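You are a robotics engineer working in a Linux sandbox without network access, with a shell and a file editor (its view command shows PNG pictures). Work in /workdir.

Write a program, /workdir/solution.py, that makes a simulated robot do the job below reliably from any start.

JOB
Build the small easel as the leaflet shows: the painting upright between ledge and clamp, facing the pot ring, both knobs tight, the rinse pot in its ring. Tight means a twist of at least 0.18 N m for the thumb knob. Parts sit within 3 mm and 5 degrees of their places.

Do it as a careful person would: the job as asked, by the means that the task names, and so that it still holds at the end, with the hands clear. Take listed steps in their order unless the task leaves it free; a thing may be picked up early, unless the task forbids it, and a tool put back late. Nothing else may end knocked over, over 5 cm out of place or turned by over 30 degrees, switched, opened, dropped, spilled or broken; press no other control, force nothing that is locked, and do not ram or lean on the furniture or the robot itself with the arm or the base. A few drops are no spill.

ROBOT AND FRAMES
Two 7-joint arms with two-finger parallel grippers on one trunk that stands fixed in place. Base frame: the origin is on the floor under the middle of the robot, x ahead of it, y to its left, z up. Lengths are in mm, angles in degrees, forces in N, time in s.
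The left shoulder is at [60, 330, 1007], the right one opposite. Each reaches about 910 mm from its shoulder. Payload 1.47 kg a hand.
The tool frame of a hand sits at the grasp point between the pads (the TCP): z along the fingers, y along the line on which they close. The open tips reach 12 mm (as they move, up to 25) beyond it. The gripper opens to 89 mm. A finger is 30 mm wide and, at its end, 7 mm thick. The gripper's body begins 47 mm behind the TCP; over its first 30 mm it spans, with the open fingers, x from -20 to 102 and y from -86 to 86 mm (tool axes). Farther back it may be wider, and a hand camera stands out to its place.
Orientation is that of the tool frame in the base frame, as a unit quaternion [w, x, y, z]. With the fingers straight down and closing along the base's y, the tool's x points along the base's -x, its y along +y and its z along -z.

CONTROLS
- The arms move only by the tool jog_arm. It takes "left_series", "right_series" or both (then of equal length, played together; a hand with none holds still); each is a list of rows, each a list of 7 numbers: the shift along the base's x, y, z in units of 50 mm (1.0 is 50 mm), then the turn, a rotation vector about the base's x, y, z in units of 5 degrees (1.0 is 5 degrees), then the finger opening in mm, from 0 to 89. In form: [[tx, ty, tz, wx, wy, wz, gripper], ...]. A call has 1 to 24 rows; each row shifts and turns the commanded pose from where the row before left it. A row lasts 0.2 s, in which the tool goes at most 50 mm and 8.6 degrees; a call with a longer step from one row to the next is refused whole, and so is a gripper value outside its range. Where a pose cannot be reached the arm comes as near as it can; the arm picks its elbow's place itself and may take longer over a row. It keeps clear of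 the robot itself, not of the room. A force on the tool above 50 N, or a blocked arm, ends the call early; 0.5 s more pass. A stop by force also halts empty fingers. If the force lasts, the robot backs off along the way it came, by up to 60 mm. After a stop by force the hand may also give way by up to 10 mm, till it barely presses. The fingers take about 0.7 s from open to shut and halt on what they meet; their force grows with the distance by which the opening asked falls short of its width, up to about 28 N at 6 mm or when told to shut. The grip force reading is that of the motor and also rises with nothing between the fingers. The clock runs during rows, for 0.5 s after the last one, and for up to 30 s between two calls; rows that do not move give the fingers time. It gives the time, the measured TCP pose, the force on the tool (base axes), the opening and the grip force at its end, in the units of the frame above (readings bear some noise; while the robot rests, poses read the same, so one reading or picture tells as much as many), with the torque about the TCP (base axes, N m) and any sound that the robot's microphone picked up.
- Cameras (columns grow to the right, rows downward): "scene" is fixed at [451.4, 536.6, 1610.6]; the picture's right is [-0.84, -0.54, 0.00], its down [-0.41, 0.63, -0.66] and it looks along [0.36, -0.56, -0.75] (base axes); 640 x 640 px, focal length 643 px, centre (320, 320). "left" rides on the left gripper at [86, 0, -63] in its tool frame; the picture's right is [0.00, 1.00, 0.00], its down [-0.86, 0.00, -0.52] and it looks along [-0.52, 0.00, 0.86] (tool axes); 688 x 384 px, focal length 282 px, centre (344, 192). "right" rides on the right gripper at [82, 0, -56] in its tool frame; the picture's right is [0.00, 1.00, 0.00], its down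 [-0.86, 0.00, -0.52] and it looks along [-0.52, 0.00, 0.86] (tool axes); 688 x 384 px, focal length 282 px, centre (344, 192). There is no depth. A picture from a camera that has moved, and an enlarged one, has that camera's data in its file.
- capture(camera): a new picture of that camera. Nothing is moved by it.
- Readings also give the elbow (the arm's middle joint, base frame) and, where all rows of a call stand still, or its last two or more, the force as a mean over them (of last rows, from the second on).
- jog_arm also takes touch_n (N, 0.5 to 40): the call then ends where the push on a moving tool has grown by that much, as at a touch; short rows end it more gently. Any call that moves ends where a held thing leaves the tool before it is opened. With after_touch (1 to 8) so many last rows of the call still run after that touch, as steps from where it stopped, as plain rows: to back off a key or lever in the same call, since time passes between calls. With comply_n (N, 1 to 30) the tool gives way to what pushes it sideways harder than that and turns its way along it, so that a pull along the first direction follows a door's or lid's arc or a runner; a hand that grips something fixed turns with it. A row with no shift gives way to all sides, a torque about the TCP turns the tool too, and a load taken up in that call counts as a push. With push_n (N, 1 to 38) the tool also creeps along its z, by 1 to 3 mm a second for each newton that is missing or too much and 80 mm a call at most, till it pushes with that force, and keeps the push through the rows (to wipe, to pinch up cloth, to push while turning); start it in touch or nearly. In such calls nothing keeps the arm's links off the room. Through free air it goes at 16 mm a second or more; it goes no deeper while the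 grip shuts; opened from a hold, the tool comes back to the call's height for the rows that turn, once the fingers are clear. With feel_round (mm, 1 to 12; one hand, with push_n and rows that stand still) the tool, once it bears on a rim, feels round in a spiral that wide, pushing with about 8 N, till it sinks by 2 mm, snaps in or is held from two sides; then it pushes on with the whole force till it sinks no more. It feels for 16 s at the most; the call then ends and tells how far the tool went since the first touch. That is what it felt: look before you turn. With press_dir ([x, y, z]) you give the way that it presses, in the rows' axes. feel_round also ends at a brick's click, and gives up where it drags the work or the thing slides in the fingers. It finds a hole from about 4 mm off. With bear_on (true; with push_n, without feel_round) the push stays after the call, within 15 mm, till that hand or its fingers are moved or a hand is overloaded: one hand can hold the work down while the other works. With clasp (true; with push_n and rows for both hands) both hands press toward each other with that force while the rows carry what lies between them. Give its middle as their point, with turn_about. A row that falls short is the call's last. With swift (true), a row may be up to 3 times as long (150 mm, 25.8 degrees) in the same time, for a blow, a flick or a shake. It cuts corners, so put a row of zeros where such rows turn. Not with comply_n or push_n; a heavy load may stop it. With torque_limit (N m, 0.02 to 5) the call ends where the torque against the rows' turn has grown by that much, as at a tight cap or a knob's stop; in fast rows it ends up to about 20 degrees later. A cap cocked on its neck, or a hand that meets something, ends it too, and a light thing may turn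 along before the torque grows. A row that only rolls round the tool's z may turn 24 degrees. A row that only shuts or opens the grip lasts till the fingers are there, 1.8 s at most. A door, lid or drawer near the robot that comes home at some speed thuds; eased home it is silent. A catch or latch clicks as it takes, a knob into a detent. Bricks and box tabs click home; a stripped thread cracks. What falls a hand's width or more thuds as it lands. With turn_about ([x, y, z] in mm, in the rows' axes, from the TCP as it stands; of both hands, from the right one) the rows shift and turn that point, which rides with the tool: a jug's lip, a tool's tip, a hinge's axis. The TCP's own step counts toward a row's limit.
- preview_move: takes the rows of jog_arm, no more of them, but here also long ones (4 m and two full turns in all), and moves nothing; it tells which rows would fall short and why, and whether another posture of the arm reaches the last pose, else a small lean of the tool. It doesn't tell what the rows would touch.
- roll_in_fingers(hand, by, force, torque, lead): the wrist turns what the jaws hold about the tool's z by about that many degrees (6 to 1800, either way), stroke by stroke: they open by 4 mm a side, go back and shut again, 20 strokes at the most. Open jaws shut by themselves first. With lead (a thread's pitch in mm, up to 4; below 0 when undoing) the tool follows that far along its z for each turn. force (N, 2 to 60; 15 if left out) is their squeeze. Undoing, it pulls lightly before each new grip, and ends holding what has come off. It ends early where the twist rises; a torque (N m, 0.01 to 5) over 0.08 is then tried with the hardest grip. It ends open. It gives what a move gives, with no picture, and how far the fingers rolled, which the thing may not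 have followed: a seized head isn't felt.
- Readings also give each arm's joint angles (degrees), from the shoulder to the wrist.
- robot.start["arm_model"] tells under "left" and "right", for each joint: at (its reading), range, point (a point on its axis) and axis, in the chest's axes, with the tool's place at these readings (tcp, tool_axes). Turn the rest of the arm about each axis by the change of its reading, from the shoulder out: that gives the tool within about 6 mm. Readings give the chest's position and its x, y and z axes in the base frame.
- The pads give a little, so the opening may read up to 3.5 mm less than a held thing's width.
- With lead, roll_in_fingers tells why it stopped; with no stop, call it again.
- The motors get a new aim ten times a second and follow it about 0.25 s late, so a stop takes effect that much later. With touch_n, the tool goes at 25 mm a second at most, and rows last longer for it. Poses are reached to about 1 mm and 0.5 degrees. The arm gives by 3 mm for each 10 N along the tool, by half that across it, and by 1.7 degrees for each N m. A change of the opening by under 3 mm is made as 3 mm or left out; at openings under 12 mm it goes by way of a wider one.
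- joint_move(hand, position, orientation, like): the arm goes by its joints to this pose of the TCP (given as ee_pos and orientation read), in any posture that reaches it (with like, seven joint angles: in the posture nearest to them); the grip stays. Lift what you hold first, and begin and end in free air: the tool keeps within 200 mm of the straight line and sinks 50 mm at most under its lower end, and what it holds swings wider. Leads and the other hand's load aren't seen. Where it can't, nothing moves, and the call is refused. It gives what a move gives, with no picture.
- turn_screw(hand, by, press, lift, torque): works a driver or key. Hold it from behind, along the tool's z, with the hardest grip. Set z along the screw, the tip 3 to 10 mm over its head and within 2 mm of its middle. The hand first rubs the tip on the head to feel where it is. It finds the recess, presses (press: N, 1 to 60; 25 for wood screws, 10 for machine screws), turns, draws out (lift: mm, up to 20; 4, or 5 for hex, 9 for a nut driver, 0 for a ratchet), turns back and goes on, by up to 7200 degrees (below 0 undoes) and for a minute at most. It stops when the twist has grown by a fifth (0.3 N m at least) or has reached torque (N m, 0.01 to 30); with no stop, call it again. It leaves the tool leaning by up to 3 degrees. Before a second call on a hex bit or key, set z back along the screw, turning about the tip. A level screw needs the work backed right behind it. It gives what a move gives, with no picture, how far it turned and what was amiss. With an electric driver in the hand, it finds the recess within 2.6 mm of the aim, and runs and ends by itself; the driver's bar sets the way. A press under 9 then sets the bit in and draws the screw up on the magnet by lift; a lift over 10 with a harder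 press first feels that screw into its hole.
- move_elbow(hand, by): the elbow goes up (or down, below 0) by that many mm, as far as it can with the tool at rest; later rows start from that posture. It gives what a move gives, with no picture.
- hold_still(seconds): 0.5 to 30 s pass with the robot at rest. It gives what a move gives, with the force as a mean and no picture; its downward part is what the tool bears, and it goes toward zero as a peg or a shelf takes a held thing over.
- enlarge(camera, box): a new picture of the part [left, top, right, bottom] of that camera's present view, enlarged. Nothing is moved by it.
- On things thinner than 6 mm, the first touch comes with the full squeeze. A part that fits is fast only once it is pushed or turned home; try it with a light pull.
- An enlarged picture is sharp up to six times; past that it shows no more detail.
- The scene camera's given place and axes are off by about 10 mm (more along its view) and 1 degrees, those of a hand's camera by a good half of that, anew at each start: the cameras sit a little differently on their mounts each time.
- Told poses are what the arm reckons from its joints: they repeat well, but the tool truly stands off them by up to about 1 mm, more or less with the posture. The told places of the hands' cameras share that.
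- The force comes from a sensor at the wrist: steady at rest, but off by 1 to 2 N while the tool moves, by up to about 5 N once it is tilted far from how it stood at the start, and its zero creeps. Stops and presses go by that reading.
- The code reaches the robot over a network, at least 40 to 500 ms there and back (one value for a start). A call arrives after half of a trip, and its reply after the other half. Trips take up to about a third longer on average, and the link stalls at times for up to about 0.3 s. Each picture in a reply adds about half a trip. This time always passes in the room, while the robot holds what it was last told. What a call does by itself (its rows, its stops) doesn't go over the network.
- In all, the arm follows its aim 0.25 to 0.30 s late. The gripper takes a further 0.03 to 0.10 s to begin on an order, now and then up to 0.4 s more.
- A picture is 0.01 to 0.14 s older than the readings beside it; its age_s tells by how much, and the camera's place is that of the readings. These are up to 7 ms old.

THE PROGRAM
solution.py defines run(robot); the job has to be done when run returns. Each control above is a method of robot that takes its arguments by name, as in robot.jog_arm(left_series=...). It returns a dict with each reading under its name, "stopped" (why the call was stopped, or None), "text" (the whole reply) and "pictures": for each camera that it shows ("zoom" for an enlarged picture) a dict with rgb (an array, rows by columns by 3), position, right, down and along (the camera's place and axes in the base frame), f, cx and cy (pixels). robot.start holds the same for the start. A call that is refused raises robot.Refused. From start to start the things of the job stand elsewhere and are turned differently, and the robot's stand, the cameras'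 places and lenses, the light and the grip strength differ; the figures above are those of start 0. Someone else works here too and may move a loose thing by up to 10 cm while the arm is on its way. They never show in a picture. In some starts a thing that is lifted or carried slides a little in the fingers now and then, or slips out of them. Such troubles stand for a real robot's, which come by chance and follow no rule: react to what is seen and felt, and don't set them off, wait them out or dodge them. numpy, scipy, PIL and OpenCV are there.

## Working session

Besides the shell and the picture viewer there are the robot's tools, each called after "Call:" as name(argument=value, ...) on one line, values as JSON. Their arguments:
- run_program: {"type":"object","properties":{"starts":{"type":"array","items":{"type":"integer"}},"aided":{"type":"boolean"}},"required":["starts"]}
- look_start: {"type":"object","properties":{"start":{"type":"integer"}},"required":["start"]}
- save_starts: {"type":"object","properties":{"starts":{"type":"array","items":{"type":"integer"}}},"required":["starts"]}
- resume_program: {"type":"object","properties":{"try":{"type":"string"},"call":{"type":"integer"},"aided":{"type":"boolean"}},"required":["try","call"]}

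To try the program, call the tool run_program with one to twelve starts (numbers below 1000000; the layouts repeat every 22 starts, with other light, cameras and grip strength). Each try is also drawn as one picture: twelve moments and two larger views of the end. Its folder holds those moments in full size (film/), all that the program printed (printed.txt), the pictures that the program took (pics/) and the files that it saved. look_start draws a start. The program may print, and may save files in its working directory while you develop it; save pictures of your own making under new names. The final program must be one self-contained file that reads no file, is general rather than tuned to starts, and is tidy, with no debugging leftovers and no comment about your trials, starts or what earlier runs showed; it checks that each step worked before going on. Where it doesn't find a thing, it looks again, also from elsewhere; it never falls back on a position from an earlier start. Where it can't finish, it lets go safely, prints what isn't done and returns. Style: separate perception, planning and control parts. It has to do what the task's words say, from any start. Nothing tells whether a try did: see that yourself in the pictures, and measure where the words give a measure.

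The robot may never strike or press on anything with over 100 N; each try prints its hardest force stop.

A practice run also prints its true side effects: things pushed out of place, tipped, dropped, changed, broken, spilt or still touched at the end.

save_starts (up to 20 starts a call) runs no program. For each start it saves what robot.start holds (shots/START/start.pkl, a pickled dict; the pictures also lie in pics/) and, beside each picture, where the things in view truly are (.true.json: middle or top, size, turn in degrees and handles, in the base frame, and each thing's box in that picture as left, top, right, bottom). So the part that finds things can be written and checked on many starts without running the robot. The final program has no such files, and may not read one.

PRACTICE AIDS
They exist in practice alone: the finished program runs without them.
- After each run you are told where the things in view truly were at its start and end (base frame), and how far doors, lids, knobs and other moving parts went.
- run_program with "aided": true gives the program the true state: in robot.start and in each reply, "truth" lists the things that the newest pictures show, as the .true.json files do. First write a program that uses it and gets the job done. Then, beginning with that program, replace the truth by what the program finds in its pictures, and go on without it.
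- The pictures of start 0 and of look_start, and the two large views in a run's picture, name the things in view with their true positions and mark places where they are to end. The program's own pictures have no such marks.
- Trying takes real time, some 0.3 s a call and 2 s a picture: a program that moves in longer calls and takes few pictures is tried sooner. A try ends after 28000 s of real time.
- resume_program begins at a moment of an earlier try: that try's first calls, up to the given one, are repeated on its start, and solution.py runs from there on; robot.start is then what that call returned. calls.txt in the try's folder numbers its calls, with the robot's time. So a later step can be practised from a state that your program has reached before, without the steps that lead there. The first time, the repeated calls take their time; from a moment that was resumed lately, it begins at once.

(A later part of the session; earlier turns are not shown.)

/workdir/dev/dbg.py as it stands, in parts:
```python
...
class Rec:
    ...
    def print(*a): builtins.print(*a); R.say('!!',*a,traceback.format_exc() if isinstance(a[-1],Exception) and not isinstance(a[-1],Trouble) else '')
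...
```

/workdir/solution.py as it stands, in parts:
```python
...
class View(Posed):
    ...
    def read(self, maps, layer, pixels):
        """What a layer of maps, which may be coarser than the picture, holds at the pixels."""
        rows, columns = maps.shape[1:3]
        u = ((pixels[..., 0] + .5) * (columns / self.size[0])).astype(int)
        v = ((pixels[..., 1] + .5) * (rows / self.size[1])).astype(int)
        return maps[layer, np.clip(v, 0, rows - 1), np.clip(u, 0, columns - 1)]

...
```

Call:
run_program(starts=[78,1008,81,82,83,84,85,86])

```text
start 78: the program ran to its end; ended at 1015 s after 495 calls; force stops 0; side effects: none; picture: runs/033_start78/film.png
truly, at the start (base frame, mm): easel base middle [716.0, -80.0, 769.0], turned -92.0 degrees; easel mast middle [703.0, 79.0, 748.0], turned -89.0 degrees; spacer block middle [525.0, 189.0, 753.0], turned -103.0 degrees; easel mast middle [660.0, -271.0, 748.0], turned -92.0 degrees; spacer block middle [572.0, 276.0, 753.0], turned -72.0 degrees; canvas ledge middle [747.0, 145.0, 750.0], turned 3.0 degrees; balloon painting middle [832.0, -435.0, 813.0], turned -63.0 degrees; canvas clamp middle [629.0, -348.0, 750.0], turned 0.0 degrees; head rail middle [618.0, -465.0, 747.0], turned 26.0 degrees; rinse pot middle [773.0, 286.0, 765.0], turned -111.0 degrees; thumb knob middle [601.0, 144.0, 749.0], turned -100.0 degrees; thumb knob middle [642.0, 236.0, 749.0], turned -56.0 degrees
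truly, at the end (base frame, mm): easel base middle [604.0, -86.0, 769.0], turned 25.0 degrees; easel mast middle [636.0, -25.0, 889.0], turned -65.0 degrees; spacer block middle [544.0, -86.0, 807.0], turned -155.0 degrees; easel mast middle [537.0, -71.0, 889.0], turned 25.0 degrees; spacer block middle [643.0, -39.0, 807.0], turned -65.0 degrees; canvas ledge middle [594.0, -65.0, 832.0], turned 25.0 degrees; balloon painting middle [593.0, -61.0, 901.0], turned 25.0 degrees; canvas clamp middle [583.0, -41.0, 966.0], turned 25.0 degrees; head rail middle [576.0, -28.0, 1002.0], turned 25.0 degrees; rinse pot middle [691.0, -107.0, 781.0], turned -50.0 degrees; thumb knob middle [526.0, -49.0, 1017.0], turned -106.0 degrees; thumb knob middle [626.0, -2.0, 1017.0], turned -73.0 degrees; canvas stand middle [832.0, -435.0, 760.0], turned -63.0 degrees
The easel is built.

start 1008: the program ran to its end; ended at 1042 s after 462 calls; force stops 0; side effects: none; picture: runs/033_start1008/film.png
truly, at the start (base frame, mm): easel base middle [702.0, -94.0, 769.0], turned -110.0 degrees; easel mast middle [649.0, 88.0, 748.0], turned -87.0 degrees; spacer block middle [679.0, 278.0, 753.0], turned -103.0 degrees; easel mast middle [685.0, -275.0, 748.0], turned -90.0 degrees; spacer block middle [569.0, 276.0, 753.0], turned -112.0 degrees; canvas ledge middle [660.0, 150.0, 750.0], turned 1.0 degrees; balloon painting middle [904.0, -321.0, 813.0], turned -96.0 degrees; canvas clamp middle [592.0, -347.0, 750.0], turned 18.0 degrees; head rail middle [640.0, -460.0, 747.0], turned 1.0 degrees; rinse pot middle [780.0, 251.0, 765.0], turned -62.0 degrees; thumb knob middle [645.0, 217.0, 749.0], turned -91.0 degrees; thumb knob middle [734.0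, 321.0, 749.0], turned -114.0 degrees; canvas stand middle [904.0, -321.0, 760.0], turned -96.0 degrees
truly, at the end (base frame, mm): easel base middle [604.0, -81.0, 769.0], turned 25.0 degrees; easel mast middle [637.0, -20.0, 889.0], turned -65.0 degrees; spacer block middle [644.0, -34.0, 807.0], turned -65.0 degrees; easel mast middle [537.0, -66.0, 889.0], turned 25.0 degrees; spacer block middle [544.0, -80.0, 807.0], turned -156.0 degrees; canvas ledge middle [595.0, -60.0, 832.0], turned 25.0 degrees; balloon painting middle [593.0, -56.0, 901.0], turned 25.0 degrees; canvas clamp middle [584.0, -35.0, 966.0], turned 25.0 degrees; head rail middle [577.0, -23.0, 1001.0], turned 25.0 degrees; rinse pot middle [691.0, -103.0, 781.0], turned 4.0 degrees; thumb knob middle [627.0, 3.0, 1017.0], turned -162.0 degrees; thumb knob middle [527.0, -43.0, 1017.0], turned 141.0 degrees
The easel is built.

start 81: the program ran to its end; ended at 1138 s after 421 calls; force stops 0; side effects: none; picture: runs/033_start81/film.png
truly, at the start (base frame, mm): easel base middle [653.0, -103.0, 769.0], turned -91.0 degrees; easel mast middle [668.0, 74.0, 748.0], turned -99.0 degrees; spacer block middle [593.0, 236.0, 753.0], turned -85.0 degrees; easel mast middle [726.0, -265.0, 748.0], turned -88.0 degrees; spacer block middle [533.0, 286.0, 753.0], turned -118.0 degrees; canvas ledge middle [627.0, 152.0, 750.0], turned -1.0 degrees; balloon painting middle [830.0, -395.0, 813.0], turned -63.0 degrees; canvas clamp middle [601.0, -349.0, 750.0], turned 8.0 degrees; head rail middle [596.0, -448.0, 747.0], turned -22.0 degrees; rinse pot middle [753.0, 222.0, 765.0], turned -79.0 degrees; thumb knob middle [657.0, 216.0, 749.0], turned -92.0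 degrees; thumb knob middle [680.0, 314.0, 749.0], turned -71.0 degrees
truly, at the end (base frame, mm): easel base middle [605.0, -92.0, 769.0], turned 20.0 degrees; easel mast middle [539.0, -71.0, 889.0], turned -161.0 degrees; spacer block middle [648.0, -49.0, 807.0], turned -70.0 degrees; easel mast middle [643.0, -34.0, 889.0], turned 20.0 degrees; spacer block middle [545.0, -86.0, 807.0], turned -161.0 degrees; canvas ledge middle [597.0, -70.0, 832.0], turned 20.0 degrees; balloon painting middle [596.0, -66.0, 901.0], turned 20.0 degrees; canvas clamp middle [589.0, -45.0, 966.0], turned 20.0 degrees; head rail middle [583.0, -32.0, 1002.0], turned 20.0 degrees; rinse pot middle [689.0, -121.0, 781.0], turned -6.0 degrees; thumb knob middle [531.0, -48.0, 1017.0], turned -119.0 degrees; thumb knob middle [634.0, -11.0, 1017.0], turned -166.0 degrees; canvas stand middle [830.0, -395.0, 760.0], turned -63.0 degrees
The easel is built.

start 82: the program ran to its end; ended at 996 s after 480 calls; force stops 0; side effects: none; picture: runs/033_start82/film.png
truly, at the start (base frame, mm): easel base middle [663.0, -87.0, 769.0], turned -95.0 degrees; easel mast middle [705.0, 87.0, 748.0], turned -93.0 degrees; spacer block middle [528.0, 200.0, 753.0], turned -112.0 degrees; easel mast middle [713.0, -262.0, 748.0], turned -96.0 degrees; spacer block middle [542.0, 269.0, 753.0], turned -50.0 degrees; canvas ledge middle [689.0, 155.0, 750.0], turned 4.0 degrees; balloon painting middle [907.0, -328.0, 813.0], turned -99.0 degrees; canvas clamp middle [622.0, -333.0, 750.0], turned -4.0 degrees; head rail middle [691.0, -446.0, 747.0], turned 8.0 degrees; rinse pot middle [734.0, 272.0, 765.0], turned -79.0 degrees; thumb knob middle [660.0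, 228.0, 749.0], turned -84.0 degrees; thumb knob middle [660.0, 300.0, 749.0], turned -102.0 degrees
truly, at the end (base frame, mm): easel base middle [604.0, -80.0, 769.0], turned 25.0 degrees; easel mast middle [637.0, -19.0, 889.0], turned -65.0 degrees; spacer block middle [644.0, -33.0, 807.0], turned -65.0 degrees; easel mast middle [537.0, -65.0, 889.0], turned 25.0 degrees; spacer block middle [544.0, -80.0, 807.0], turned -155.0 degrees; canvas ledge middle [594.0, -59.0, 832.0], turned 25.0 degrees; balloon painting middle [592.0, -56.0, 901.0], turned 25.0 degrees; canvas clamp middle [584.0, -34.0, 966.0], turned 25.0 degrees; head rail middle [577.0, -22.0, 1002.0], turned 25.0 degrees; rinse pot middle [692.0, -101.0, 781.0], turned -28.0 degrees; thumb knob middle [527.0, -43.0, 1017.0], turned -168.0 degrees; thumb knob middle [626.0, 4.0, 1017.0], turned -116.0 degrees
Trouble: the pot slipped out of the left hand
The easel is built.

start 83: the program ran to its end; ended at 1065 s after 447 calls; force stops 0; side effects: none; picture: runs/033_start83/film.png
truly, at the start (base frame, mm): easel base middle [697.0, -105.0, 769.0], turned -83.0 degrees; easel mast middle [688.0, 62.0, 748.0], turned -95.0 degrees; spacer block middle [518.0, 140.0, 753.0], turned -100.0 degrees; easel mast middle [640.0, -284.0, 748.0], turned -99.0 degrees; spacer block middle [584.0, 315.0, 753.0], turned -85.0 degrees; canvas ledge middle [671.0, 151.0, 750.0], turned -5.0 degrees; balloon painting middle [890.0, -335.0, 813.0], turned -101.0 degrees; canvas clamp middle [686.0, -358.0, 750.0], turned 2.0 degrees; head rail middle [771.0, -478.0, 747.0], turned 12.0 degrees; rinse pot middle [764.0, 293.0, 765.0], turned -94.0 degrees; thumb knob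 middle [688.0, 232.0, 749.0], turned -72.0 degrees; thumb knob middle [669.0, 331.0, 749.0], turned -96.0 degrees
truly, at the end (base frame, mm): easel base middle [605.0, -110.0, 769.0], turned 25.0 degrees; easel mast middle [638.0, -49.0, 889.0], turned -65.0 degrees; spacer block middle [644.0, -63.0, 807.0], turned -66.0 degrees; easel mast middle [538.0, -96.0, 889.0], turned 24.0 degrees; spacer block middle [544.0, -110.0, 807.0], turned -65.0 degrees; canvas ledge middle [596.0, -89.0, 832.0], turned 25.0 degrees; balloon painting middle [594.0, -86.0, 901.0], turned 25.0 degrees; canvas clamp middle [585.0, -65.0, 967.0], turned 25.0 degrees; head rail middle [578.0, -53.0, 1002.0], turned 25.0 degrees; rinse pot middle [692.0, -131.0, 781.0], turned -22.0 degrees; thumb knob middle [528.0, -73.0, 1017.0], turned -166.0 degrees; thumb knob middle [627.0, -27.0, 1017.0], turned -175.0 degrees
The easel is built.

start 84: the program ran to its end; ended at 1036 s after 437 calls; force stops 0; side effects: none; picture: runs/033_start84/film.png
truly, at the start (base frame, mm): easel base middle [702.0, -94.0, 769.0], turned -110.0 degrees; easel mast middle [649.0, 88.0, 748.0], turned -87.0 degrees; spacer block middle [679.0, 278.0, 753.0], turned -103.0 degrees; easel mast middle [685.0, -275.0, 748.0], turned -90.0 degrees; spacer block middle [569.0, 276.0, 753.0], turned -112.0 degrees; canvas ledge middle [660.0, 150.0, 750.0], turned 1.0 degrees; balloon painting middle [904.0, -321.0, 813.0], turned -96.0 degrees; canvas clamp middle [592.0, -347.0, 750.0], turned 18.0 degrees; head rail middle [640.0, -460.0, 747.0], turned 1.0 degrees; rinse pot middle [780.0, 251.0, 765.0], turned -62.0 degrees; thumb knob middle [645.0, 217.0, 749.0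], turned -91.0 degrees; thumb knob middle [734.0, 321.0, 749.0], turned -114.0 degrees
truly, at the end (base frame, mm): easel base middle [604.0, -80.0, 769.0], turned 25.0 degrees; easel mast middle [636.0, -19.0, 889.0], turned -65.0 degrees; spacer block middle [643.0, -33.0, 807.0], turned -65.0 degrees; easel mast middle [537.0, -65.0, 889.0], turned 25.0 degrees; spacer block middle [543.0, -80.0, 807.0], turned -65.0 degrees; canvas ledge middle [595.0, -59.0, 832.0], turned 25.0 degrees; balloon painting middle [593.0, -55.0, 901.0], turned 25.0 degrees; canvas clamp middle [582.0, -35.0, 966.0], turned 25.0 degrees; head rail middle [576.0, -22.0, 1002.0], turned 25.0 degrees; rinse pot middle [692.0, -100.0, 781.0], turned 0.0 degrees; thumb knob middle [626.0, 4.0, 1017.0], turned -162.0 degrees; thumb knob middle [526.0, -43.0, 1017.0], turned 157.0 degrees
The easel is built.

start 85: the program ran to its end; ended at 1135 s after 440 calls; force stops 0; side effects: none; picture: runs/033_start85/film.png
truly, at the start (base frame, mm): easel base middle [676.0, -116.0, 769.0], turned -99.0 degrees; easel mast middle [701.0, 61.0, 748.0], turned -85.0 degrees; spacer block middle [639.0, 276.0, 753.0], turned -97.0 degrees; easel mast middle [638.0, -295.0, 748.0], turned -87.0 degrees; spacer block middle [537.0, 222.0, 753.0], turned -72.0 degrees; canvas ledge middle [676.0, 155.0, 750.0], turned -2.0 degrees; balloon painting middle [796.0, -482.0, 813.0], turned -83.0 degrees; canvas clamp middle [616.0, -361.0, 750.0], turned 3.0 degrees; head rail middle [637.0, -437.0, 747.0], turned 12.0 degrees; rinse pot middle [770.0, 263.0, 765.0], turned -109.0 degrees; thumb knob middle [670.0, 222.0, 749.0], turned -101.0 degrees; thumb knob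 middle [688.0, 323.0, 749.0], turned -84.0 degrees; canvas stand middle [796.0, -482.0, 760.0], turned -83.0 degrees
truly, at the end (base frame, mm): easel base middle [606.0, -104.0, 769.0], turned 30.0 degrees; easel mast middle [633.0, -41.0, 889.0], turned -60.0 degrees; spacer block middle [641.0, -54.0, 807.0], turned -61.0 degrees; easel mast middle [537.0, -95.0, 889.0], turned 29.0 degrees; spacer block middle [545.0, -109.0, 807.0], turned -150.0 degrees; canvas ledge middle [594.0, -84.0, 832.0], turned 30.0 degrees; balloon painting middle [592.0, -81.0, 901.0], turned 30.0 degrees; canvas clamp middle [581.0, -61.0, 966.0], turned 30.0 degrees; head rail middle [573.0, -49.0, 1002.0], turned 30.0 degrees; rinse pot middle [695.0, -118.0, 781.0], turned -33.0 degrees; thumb knob middle [620.0, -19.0, 1017.0], turned -176.0 degrees; thumb knob middle [525.0, -74.0, 1017.0], turned 168.0 degrees; canvas stand middle [796.0, -482.0, 760.0], turned -83.0 degrees
Trouble: the pot could not be gripped
Trouble: the pot lies elsewhere
The easel is built.

start 86: the program ran to its end; ended at 1019 s after 468 calls; force stops 0; side effects: none; picture: runs/033_start86/film.png
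truly, at the start (base frame, mm): easel base middle [661.0, -88.0, 769.0], turned -81.0 degrees; easel mast middle [686.0, 75.0, 748.0], turned -90.0 degrees; spacer block middle [566.0, 217.0, 753.0], turned -76.0 degrees; easel mast middle [655.0, -265.0, 748.0], turned -99.0 degrees; spacer block middle [671.0, 300.0, 753.0], turned -109.0 degrees; canvas ledge middle [679.0, 133.0, 750.0], turned 4.0 degrees; balloon painting middle [866.0, -436.0, 813.0], turned -94.0 degrees; canvas clamp middle [713.0, -352.0, 750.0], turned 13.0 degrees; head rail middle [627.0, -470.0, 747.0], turned -14.0 degrees; rinse pot middle [741.0, 246.0, 765.0], turned -95.0 degrees; thumb knob middle [681.0, 206.0, 749.0], turned -97.0 degrees; thumb knob middle [746.0, 312.0, 749.0], turned -97.0 degrees
truly, at the end (base frame, mm): easel base middle [605.0, -92.0, 769.0], turned 20.0 degrees; easel mast middle [539.0, -71.0, 889.0], turned -160.0 degrees; spacer block middle [544.0, -86.0, 807.0], turned -70.0 degrees; easel mast middle [642.0, -34.0, 889.0], turned 20.0 degrees; spacer block middle [648.0, -49.0, 807.0], turned -70.0 degrees; canvas ledge middle [597.0, -70.0, 832.0], turned 20.0 degrees; balloon painting middle [595.0, -66.0, 901.0], turned 20.0 degrees; canvas clamp middle [588.0, -44.0, 966.0], turned 20.0 degrees; head rail middle [583.0, -31.0, 1001.0], turned 20.0 degrees; rinse pot middle [690.0, -120.0, 781.0], turned -22.0 degrees; thumb knob middle [633.0, -10.0, 1017.0], turned 170.0 degrees; thumb knob middle [531.0, -47.0, 1017.0], turned 163.0 degrees; canvas stand middle [855.0, -436.0, 760.0], turned -94.0 degrees
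Trouble: the spacer could not be gripped
The easel is built.
```

View /workdir/runs/033_start82/film.png

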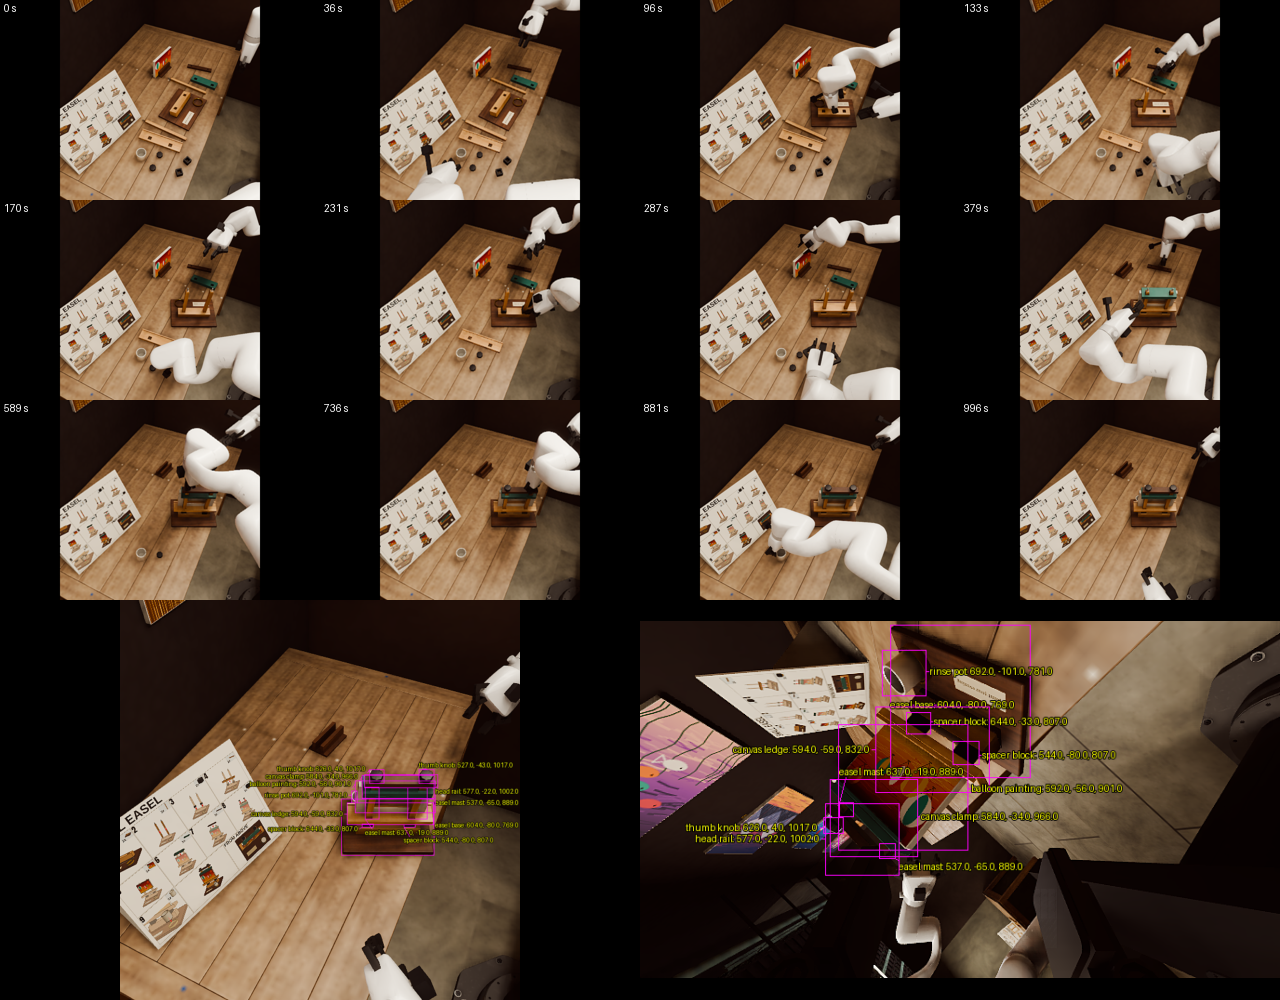

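```bash
cd /workdir/runs; cp -r ../dev/src ../dev/src_033; for d in 033_*; do echo "=== $d"; grep -E "^(!!|END|  REF|# (lower|level|nudge|work_down|tighten|start_thread|feel_for|adjust))" $d/log.txt | awk '/^# lower/{if($4>4.5 && $4<100) printf "L%s ",$4; next} /^# (tighten|start_thread|feel_for_stud) True/{next} /^# work_down/{if($3>4.5) printf "WD%.0f ",$3; next} {printf "\n%s ", substr($0,1,170)}'; echo; grep "^# inspect" $d/log.txt | tail -1 | sed 's/.*| //' ; done
```

```text
=== 033_start1008

# nudge ((0, -7, 100), array([0., 1., 0.]), (25, 40, 55), 2.5, 2.5) cpu 0.4 
# nudge ((0, -31.7, 20), array([ 0.,  1., -1.]), (0,), 3, 4) cpu 0.2 L8.6 L5.3 
# nudge ((0, -7, 100), array([0., 1., 0.]), (25, 40, 55), 2.5, 2.5) cpu 0.4 
# nudge ((0, -31.7, 20), array([ 0.,  1., -1.]), (0,), 3, 4) cpu 0.3 L11.1 L7.8 
  REFUSED joint_move [ 68.6  26.2  10.   93.7 -75.   90.2  80. ] [ 412.9 -150.4 1035.2] it found no way there; nothing moved 
  REFUSED joint_move [ 68.6  26.2  10.   93.7 -75.   90.2  80. ] [ 412.9 -150.4 1035.2] it found no way there; nothing moved 
  REFUSED joint_move [ 68.6  26.2  10.   93.7 -75.   90.2  80. ] [ 412.9 -150.4 1035.2] it found no way there; nothing moved 
  REFUSED joint_move [ 68.6  26.2  10.   93.7 -75.   90.2  80. ] [ 412.9 -150.4 1035.2] it found no way there; nothing moved 
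# nudge ((0, -7, 100), array([0., 1., 0.]), (25, 40, 55), 2.5, 2.5) cpu 0.5 
# nudge ((0, -31.7, 20), array([ 0.,  1., -1.]), (0,), 3, 4) cpu 0.2 
!! The easel is built.  
END t=1042 cpu 141 mem 434 
cla[ 0.4  0.8  0.1 -1.2 -0.1  0.1] pai[ 0.4  0.5  0.2  0.5 -0.5  0.7]
=== 033_start78

  REFUSED joint_move [ -11.6   42.     8.5   82.4   58.6  105.1 -129.7] [ 572.  -150.5  969. ] it found no way there; nothing moved 
# nudge ((0, -7, 100), array([0., 1., 0.]), (25, 40, 55), 2.5, 2.5) cpu 0.4 
# nudge ((0, -31.7, 20), array([ 0.,  1., -1.]), (0,), 3, 4) cpu 0.3 L7.6 L7.6 L4.6 
  REFUSED joint_move [ -56.6   37.4   48.4   82.6   40.2   99.2 -152.5] [ 577.5 -314.1 1081.8] it found no way there; nothing moved 
  REFUSED joint_move [ -34.4   11.7   25.5  105.2   60.8   82.4 -109.9] [ 580.9 -213.7 1074.5] it found no way there; nothing moved 
  REFUSED joint_move [ -34.4   11.7   25.5  105.2   60.8   82.4 -109.9] [ 580.9 -213.7 1074.5] it found no way there; nothing moved 
  REFUSED joint_move [ -34.    17.3   18.4  103.1   29.2  101.7 -132.2] [ 460.7 -313.3  976. ] it found no way there; nothing moved 
  REFUSED joint_move [ -22.8    8.1   10.4  109.7   50.    87.8 -110.3] [ 524.6 -242.  1026.1] it found no way there; nothing moved 
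  REFUSED joint_move [ -24.1   10.     4.8   91.6   69.1  100.8 -115. ] [ 575.6 -260.2 1201.5] it found no way there; nothing moved 
  REFUSED joint_move [ -17.9    6.6   15.3  106.4   67.8   84.4 -112.5] [ 557.5 -136.2 1116.4] it found no way there; nothing moved 
# nudge ((np.float64(90.0), 0, 60), array([-1., -0., -0.]), (40, 55, 70), 0.0, 6) cpu 0.5 
# nudge ((np.float64(90.0), 0, 60), array([-1., -0., -0.]), (40, 55, 70), 0.7, 6) cpu 0.4 
# nudge ((0, -7, 100), array([0., 1., 0.]), (25, 40, 55), 2.5, 2.5) cpu 0.4 
# nudge ((0, -31.7, 20), array([ 0.,  1., -1.]), (0,), 3, 4) cpu 0.3 L9.9 L6.8 
# nudge ((0, -7, 100), array([0., 1., 0.]), (25, 40, 55), 2.5, 2.5) cpu 0.4 
# nudge ((0, -31.7, 20), array([ 0.,  1., -1.]), (0,), 3, 4) cpu 0.3 
!! The easel is built.  
END t=1015 cpu 147 mem 419 
cla[-0.4  0.9  0.2 -0.2 -0.2 -0.1] pai[ 1.6  1.8  0.1 -0.  -0.5  0.6]
=== 033_start81
L8.3 L8.6 L8.7 L7.6 L5.5 
# nudge ((0, -7, 100), array([0., 1., 0.]), (25, 40, 55), 2.5, 2.5) cpu 0.4 
# nudge ((0, -31.7, 20), array([ 0.,  1., -1.]), (0,), 3, 4) cpu 0.3 L11.2 L11.2 L11.2 L8.0 
# nudge ((0, -7, 100), array([0., 1., 0.]), (25, 40, 55), 2.5, 2.5) cpu 0.4 
# nudge ((0, -31.7, 20), array([ 0.,  1., -1.]), (0,), 3, 4) cpu 0.3 
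!! The easel is built.  
END t=1137 cpu 137 mem 443 
cla[ 0.4  0.9  0.3  0.1 -0.1  0. ] pai[ 1.1  1.3  0.2 -0.5 -0.4  0.5]
=== 033_start82

# nudge ((0, -7, 100), array([0., 1., 0.]), (25, 40, 55), 2.5, 2.5) cpu 0.4 
# nudge ((0, -31.7, 20), array([ 0.,  1., -1.]), (0,), 3, 4) cpu 0.3 L9.5 L6.4 
# nudge ((0, -7, 100), array([0., 1., 0.]), (25, 40, 55), 2.5, 2.5) cpu 0.5 
# nudge ((0, -31.7, 20), array([ 0.,  1., -1.]), (0,), 3, 4) cpu 0.2 L9.2 L6.4 
# nudge ((0, -7, 100), array([0., 1., 0.]), (25, 40, 55), 2.5, 2.5) cpu 0.5 
# nudge ((0, -31.7, 20), array([ 0.,  1., -1.]), (0,), 3, 4) cpu 0.3 
!! Trouble: the pot slipped out of the left hand  
!! The easel is built.  
END t=996 cpu 153 mem 420 
cla[ 0.7  0.4  0.2 -1.2 -0.1  0.2] pai[-0.8  0.8  0.1 -0.1 -0.1  0.1]
=== 033_start83

  REFUSED joint_move [ -15.2   43.2   10.5   80.6   56.3  106.3 -129.4] [ 574.9 -174.6  968.3] it found no way there; nothing moved 
# nudge ((0, -7, 100), array([0., 1., 0.]), (25, 40, 55), 2.5, 2.5) cpu 0.4 
# nudge ((0, -31.7, 20), array([ 0.,  1., -1.]), (0,), 3, 4) cpu 0.2 L8.3 L5.3 
# nudge ((0, -7, 100), array([0., 1., 0.]), (25, 40, 55), 2.5, 2.5) cpu 0.4 
# nudge ((0, -31.7, 20), array([ 0.,  1., -1.]), (0,), 3, 4) cpu 0.2 L9.7 L6.5 
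# nudge ((0, -7, 100), array([0., 1., 0.]), (25, 40, 55), 2.5, 2.5) cpu 0.5 
# nudge ((0, -31.7, 20), array([ 0.,  1., -1.]), (0,), 3, 4) cpu 0.3 
!! The easel is built.  
END t=1064 cpu 145 mem 443 
cla[ 0.   0.6  0.1 -0.7 -0.1  0.1] pai[-0.2  1.   0.1 -0.1 -0.1  0.4]
=== 033_start84
L7.1 
# start_thread False cpu 0.1 L7.4 
# nudge ((0, -7, 100), array([0., 1., 0.]), (25, 40, 55), 2.5, 2.5) cpu 0.4 
# nudge ((0, -31.7, 20), array([ 0.,  1., -1.]), (0,), 3, 4) cpu 0.3 L11.5 L8.4 
# nudge ((0, -7, 100), array([0., 1., 0.]), (25, 40, 55), 2.5, 2.5) cpu 0.4 
# nudge ((0, -31.7, 20), array([ 0.,  1., -1.]), (0,), 3, 4) cpu 0.3 
!! The easel is built.  
END t=1036 cpu 137 mem 420 
cla[-0.9  0.7  0.3 -1.6 -0.   0. ] pai[ 0.2  0.6  0.1  0.1 -0.4  0. ]
=== 033_start85
L9.7 L6.8 
# nudge ((0, -7, 100), array([0., 1., 0.]), (25, 40, 55), 2.5, 2.5) cpu 0.3 
# nudge ((0, -31.7, 20), array([ 0.,  1., -1.]), (0,), 3, 4) cpu 0.3 L8.8 L5.7 
# nudge ((0, -7, 100), array([0., 1., 0.]), (25, 40, 55), 2.5, 2.5) cpu 0.4 
# nudge ((0, -31.7, 20), array([ 0.,  1., -1.]), (0,), 3, 4) cpu 0.2 L5.3 
!! Trouble: the pot could not be gripped  
!! Trouble: the pot lies elsewhere  
!! The easel is built.  
END t=1135 cpu 140 mem 418 
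cla[-0.4  1.   0.1 -0.3 -0.   0.1] pai[ 0.3  1.6  0.2 -0.5  0.2  0.6]
=== 033_start86

!! Trouble: the spacer could not be gripped  
# nudge ((0, -7, 100), array([0., 1., 0.]), (25, 40, 55), 2.5, 2.5) cpu 0.4 
# nudge ((0, -31.7, 20), array([ 0.,  1., -1.]), (0,), 3, 4) cpu 0.3 L7.2 L4.6 
# start_thread False cpu 0.1 L7.5 
# nudge ((0, -7, 100), array([0., 1., 0.]), (25, 40, 55), 2.5, 2.5) cpu 0.4 
# nudge ((0, -31.7, 20), array([ 0.,  1., -1.]), (0,), 3, 4) cpu 0.3 L9.2 L6.0 
# nudge ((0, -7, 100), array([0., 1., 0.]), (25, 40, 55), 2.5, 2.5) cpu 0.5 
# nudge ((0, -31.7, 20), array([ 0.,  1., -1.]), (0,), 3, 4) cpu 0.3 
!! The easel is built.  
END t=1019 cpu 141 mem 394 
cla[ 0.1  0.4  0.2 -1.9  0.1 -0.1] pai[-0.   0.8  0.1 -0.2  0.1 -0.3]
```

```bash
cd /workdir/runs; ls | sed 's/_.*//' | uniq -c | tr '\n' ' '; echo; grep -H "slipped" */printed.txt | sed 's/printed.txt://' ; echo; cat 02[1-9]*/printed.txt 03*/printed.txt | sort | uniq -c | sort -rn | head -40
```

```text
      1 002       1 003       1 004       1 005       1 006       3 007       4 008      12 009       1 010       1 011       1 012       2 013       4 014       1 015       1 016       1 017       4 018       1 019       1 020       4 021       4 022       4 023       4 024       8 025       1 026       1 027       1 028      12 029       8 030       8 033 
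015_start0/    raise Trouble(f"the {arm.held.kind} slipped out of the {arm.name} hand")
015_start0/<run_path>.Trouble: the knob slipped out of the left hand
018_start3/Trouble: the spacer slipped out of the left hand
021_start23/Trouble: the knob slipped out of the left hand
023_start22/Trouble: the base slipped out of the left hand
023_start27/Trouble: the base slipped out of the right hand
023_start27/Trouble: the mast slipped out of the left hand
023_start28/Trouble: the base slipped out of the right hand
023_start28/Trouble: the spacer slipped out of the left hand
023_start33/Trouble: the base slipped out of the left hand
023_start33/Trouble: the mast slipped out of the left hand
023_start33/Trouble: the ledge slipped out of the left hand
024_start46/Trouble: the pot slipped out of the right hand
024_start46/Trouble: the pot slipped out of the right hand
024_start55/Trouble: the base slipped out of the left hand
025_start57/Trouble: the base slipped out of the right hand
029_start68/Trouble: the mast slipped out of the left hand
029_start73/Trouble: the clamp slipped out of the right hand
033_start82/Trouble: the pot slipped out of the left hand

     37 The easel is built.
     17 Trouble: the pot could not be gripped
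     13 Trouble: no knob is to be seen
      8 Trouble: the mast cannot be reached
      8 Trouble: no spacer is to be seen
      7 Trouble: the painting does not go into its place
      7 Trouble: the ledge cannot be reached
      7 Trouble: the base is not where it was
      6 Trouble: no ledge is to be seen
      4 Trouble: the base lies elsewhere
      4 Trouble: no free way for the left arm
      3 Trouble: the pot lies elsewhere
      3 Trouble: the mast slipped out of the left hand
      3 Trouble: the mast is far from where it should be
      3 Trouble: the base slipped out of the right hand
      3 Trouble: the base slipped out of the left hand
      3 Trouble: no room to put the mast down
      3 Trouble: no free way for the right arm
      2 Trouble: the pot slipped out of the right hand
      2 Trouble: the knob is not seen in the hand
      2 Not done: pot
      2 Not done: ledge, painting, clamp, rail, knob, knob, pot
      2 Not done: knob, pot
      2 <run_path>.Trouble: the base is not where it was
      2   File "solution.py", line 2625, in g
      2   File "solution.py", line 2010, in find_base
      2     raise Trouble("the base is not where it was")
      2     r=f(*a,**k)
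      2 
      1 ~~~~~~~~~~~~~~~~~~~^^^^^^^^^^^^^^^^^^^^^^^^^^^^^^^^^^^^^
      1 ersus(R,W.one('base'))); c.go(W.arms['right'],q1); c.go(arm,q0)
      1 Trouble: the spacer slipped out of the left hand
      1 Trouble: the spacer is not where it was
      1 Trouble: the spacer does not go into its place
      1 Trouble: the spacer could not be gripped
      1 Trouble: the rail lies elsewhere
      1 Trouble: the pot slipped out of the left hand
      1 Trouble: the pot is not where it was
      1 Trouble: the painting could not be gripped
      1 Trouble: the mast lies elsewhere
```

```bash
cd /workdir/runs; for d in 018_start3 021_start23 024_start46 024_start55 025_start57 029_start68 033_start82; do echo "=== $d"; grep -B7 -m1 "slipped" $d/log.txt | cut -c1-230; done; cat ../dev/o_drop.py
```

```text
=== 018_start3
  146 joint l [ 53.  43.   4.  96. 114. -49. 122.] dq13 t=302 p [545.2, 35.2, 911.8] F [-0.5, 1.5, 3.6] g 28.4 STOP stopped (left hand): the force on the tool passed its limit at 56 N (the readings are from after the stop); th ['s
!! Trouble: the left arm was stopped: stopped (left hand): the force on the tool passed its limit at 56 N (the readings are from after the stop); the commanded pose is now the measured one
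== recover spacer 0 call 146 t=302
== find_missing None call 146 t=302
# find_missing [] cpu 0.0
== mount spacer 0 call 146 t=302
  147 joint l [ 51.  34.   6. 114.  96. -39. 130.] dq7 t=304 p [538.3, 32.1, 895.7] F [0.1, 0.9, -3.1] g 0.0 STOP stopped (left hand): the force on the tool passed its limit at 52 N (the readings are from after the stop); th ['sto
!! Trouble: the spacer slipped out of the left hand
=== 021_start23
  354 jog_a l (4, [0.8, 1.4, -54.7, -0.2, -0.0, 0.1, 51.0]) touch_n=8   t=695 p [532.8, 21.4, 769.4] F [-0.4, 0.4, 0.0] g 51.2  
  355 capture left
# between_fingers True kno:0.40/52 cpu 0.0
  356 jog_a l (1, [0.0, 0.0, 0.0, 0.0, 0.0, 0.0, 0.0])   t=697 p [532.9, 21.3, 769.3] F [-0.5, 0.3, 0.0] g 29.2  
  357 jog_a l (6, [0.2, 0.1, 54.3, 0.2, 0.2, -0.0, 0.0])   t=699 p [532.9, 21.3, 823.5] F [-0.1, 0.4, -0.2] g 29.2  
  358 joint l [ 31.  16. -11.  99.   7.  63.  32.] dq1 t=700 p [580.3, 117.9, 958.5] F [-0.3, 0.7, -0.3] g 28.4  
  359 joint l [37. 10. -6. 87.  6. 74. 58.] dq5 t=702 p [541.7, 29.7, 1066.1] F [-1.8, -1.1, 1.0] g 0.0 STOP stopped (left hand): the held thing left the tool; the commanded pose is now the measured one ['heard: thud']
!! Trouble: the knob slipped out of the left hand 
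=== 024_start46
  388 capture scene
# before_pick pot [553.9  40.2 765.1] cpu 0.9
  389 jog_a r (4, [2.2, 0.3, -54.7, -0.1, -0.0, 0.1, 69.0]) touch_n=8   t=1023 p [554.4, 43.0, 785.7] F [-0.1, -0.2, 0.1] g 69.1  
  390 capture right
# between_fingers True pot:0.67/86 cpu 0.0
  391 jog_a r (1, [0.0, 0.0, 0.0, 0.0, 0.0, 0.0, 0.0])   t=1025 p [554.5, 43.1, 786.4] F [0.0, -0.6, 0.0] g 46.8  
  392 jog_a r (6, [-0.1, -0.4, 54.4, -0.1, 0.1, 0.1, 0.0])   t=1027 p [554.5, 42.4, 834.9] F [0.0, -0.8, 0.1] g 0.0 STOP stopped in row 6 (right hand): the held thing left the tool; the commanded pose is now the measured one 
!! Trouble: the pot slipped out of the right hand 
=== 024_start55
  30 capture scene
# before_pick base [ 729.7 -105.5  768.6] cpu 0.9
  31 jog_a l (4, [-0.3, 0.6, -55.0, -0.1, -0.2, 0.0, 62.0]) touch_n=8   t=88 p [742.6, -65.7, 794.6] F [0.3, -0.6, 0.7] g 62.1  
  32 capture left
# between_fingers True bas:0.98/173 cpu 0.0
  33 jog_a l (1, [0.0, 0.0, 0.0, 0.0, 0.0, 0.0, 0.0])   t=91 p [742.3, -65.7, 795.0] F [0.3, -2.1, 0.4] g 40.0  
  34 jog_a l (7, [0.2, -0.2, 54.5, 0.3, 0.1, 0.1, 0.0])   t=93 p [742.9, -65.0, 850.3] F [0.2, 0.0, 0.5] g 0.0 STOP stopped in row 7 (left hand): the held thing left the tool; the commanded pose is now the measured one 
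!! Trouble: the base slipped out of the left hand 
=== 025_start57
  29 jog_a r (4, [-0.3, 0.4, -54.2, 0.3, 0.1, -0.1, 62.0]) touch_n=8   t=67 p [672.2, -84.5, 793.5] F [-0.2, 0.2, -0.2] g 61.6  
  30 capture right
# between_fingers True bas:0.88/172 cpu 0.0
  31 jog_a r (1, [0.0, 0.0, 0.0, 0.0, 0.0, 0.0, 0.0])   t=69 p [672.9, -84.5, 794.2] F [-0.3, 0.0, 2.8] g 40.0  
  32 jog_a r (7, [-0.5, 0.1, 54.1, -0.2, 0.1, -0.0, 0.0])   t=71 p [671.7, -84.6, 847.0] F [0.1, 0.1, -6.6] g 40.0  
  33 joint l [-10. -20.   0. 125.   0.  50.   0.] dq2 t=74 p [526.4, 412.4, 1094.5] F [0.1, -0.1, 0.3] g 15.2  
  34 joint r [ 22.  47.  10.  68. -14.  83.  15.] dq74 t=76 p [665.7, -82.5, 849.5] F [-0.1, 0.7, -0.9] g 0.0 STOP stopped (right hand): the held thing left the tool; the commanded pose is now the measured one 
!! Trouble: the base slipped out of the right hand 
=== 029_start68
# find_stud mast [684.7  72.7 748.1] cpu 0.1
# before_pick mast [684.7  72.7 748.1] cpu 1.3
  54 jog_a l (4, [-0.3, 0.1, -55.5, -0.2, 0.1, -0.3, 38.0]) touch_n=8   t=124 p [684.4, 72.3, 768.7] F [0.0, 0.0, 0.3] g 37.6  
  55 capture left
# between_fingers True mas:0.99/40 cpu 0.0
  56 jog_a l (1, [0.0, 0.0, 0.0, 0.0, 0.0, 0.0, 0.0])   t=126 p [684.5, 72.3, 768.9] F [0.2, 0.0, 0.2] g 16.0  
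  57 jog_a l (6, [-0.1, 0.4, 55.2, 0.1, -0.2, 0.2, 0.0])   t=128 p [684.5, 73.1, 816.0] F [0.1, 0.1, 0.2] g 0.0 STOP stopped in row 6 (left hand): the held thing left the tool; the commanded pose is now the measured one 
!! Trouble: the mast slipped out of the left hand 
=== 033_start82
  410 capture scene
# before_pick pot [734.7 271.8 765. ] cpu 0.7
  411 jog_a l (4, [-0.3, -0.1, -55.3, -0.0, 0.1, -0.2, 69.0]) touch_n=8   t=884 p [733.3, 272.9, 786.1] F [-0.3, -0.8, -0.4] g 68.8  
  412 capture left
# between_fingers True pot:0.79/84 cpu 0.0
  413 jog_a l (1, [0.0, 0.0, 0.0, 0.0, 0.0, 0.0, 0.0])   t=886 p [733.3, 272.8, 786.4] F [-0.3, -0.8, -0.3] g 46.8  
  414 jog_a l (6, [0.2, 0.1, 55.2, -0.1, 0.1, 0.4, 0.0])   t=888 p [733.3, 272.9, 837.5] F [0.1, -0.9, -0.6] g 0.0 STOP stopped in row 6 (left hand): the held thing left the tool; the commanded pose is now the measured one 
!! Trouble: the pot slipped out of the left hand 
# practice only: lets go of chosen parts in mid-carry, to try the recovery
def main(j):
    R,c,W=j.control.robot,j.control,j.world
    rng=np.random.default_rng(int(abs(sum(R.start['right_ee_pos'])*10)))
    todo=list(rng.choice(['base','mast','spacer','ledge','clamp','rail','knob','pot'],5,replace=False)); R.say('#> drops',todo)
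    swing=c.swing
    def drop_swing(arm,q):
        if arm.held and arm.held.kind in todo and rng.random()<.65:
            mid=arm.q+(q-arm.q)*rng.uniform(.2,.9); p=apply(arm.forward(mid)[0]@arm.in_hand,arm.held.shape.middle)
            if p[0]>W.table_edge+60:
                todo.remove(arm.held.kind); swing(arm,mid); R.say('#> DROP',arm.held.kind,p)
                for g in(min(89,arm.held_gap+20),0): R.jog_arm(**{arm.name+'_series':[[0]*6+[g]]})
        return swing(arm,q)
    c.swing=drop_swing
    fm=j.eyes.find_missing
    def find_missing(near=None):
        m=W.missing(); old=list(W.things); fm(near)
        if m:
            for t in W.things:
                if t not in old: R.say('#> found',versus(R,t),'rest',t.shape.rest_like(t.T))
            r=R.capture(camera='scene'); R.say('#> truth',*['%s %s tilt %s;'%(t['name'],t['centre'],t.get('tilt')) for t in flat_truth(r['truth']) if any(KIND.get(t['name']) in k for k in m)])
    j.eyes.find_missing=find_missing
    j.run()
OPT['main']=main
```

```bash
cd /workdir/dev; cat build.sh; ./build.sh; awk '{n=length($0); if(n>110) a++; if(n>100) b++; if(n>m)m=n} END{print a,b,m}' ../solution.py; awk 'length($0)>110{print FILENAME": "FNR": "$0}' src/*.py; python3 -m pyflakes ../solution.py; python3 - <<'E'
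import re,ast
s=open('/workdir/solution.py').read(); t=ast.parse(s)
names=[n.name for n in ast.walk(t) if isinstance(n,(ast.FunctionDef,ast.ClassDef))]+[x.id for n in t.body if isinstance(n,ast.Assign) for g in n.targets for x in ast.walk(g) if isinstance(x,ast.Name)]
print([n for n in names if len(re.findall(r'\b'+n+r'\b',s))<2])
E
./build.sh dbg.py
```

```text
#!/bin/bash
# usage: build.sh [extra files appended]  -> ../solution.py and ./sol.py (importable, no extras)
cd /workdir/dev; cat src/*.py > sol.py; cat src/*.py "$@" > ../solution.py; python3 -m py_compile ../solution.py && wc -l ../solution.py
2674 ../solution.py
2 86 111
src/10_parts.py: 309:         s.skin = np.vstack([s.skin, np.c_[apply(T, part.skin[:, :3]), part.skin[:, 3:6] @ R, part.skin[:, 6]]])
src/60_eyes.py: 152:         options += finds(views, thing.kind, spots, known, slice(k, k + 1), 3, whole.shape, .7 if built else .3)
[]
2775 ../solution.py
python3.13: No module named pyflakes
```

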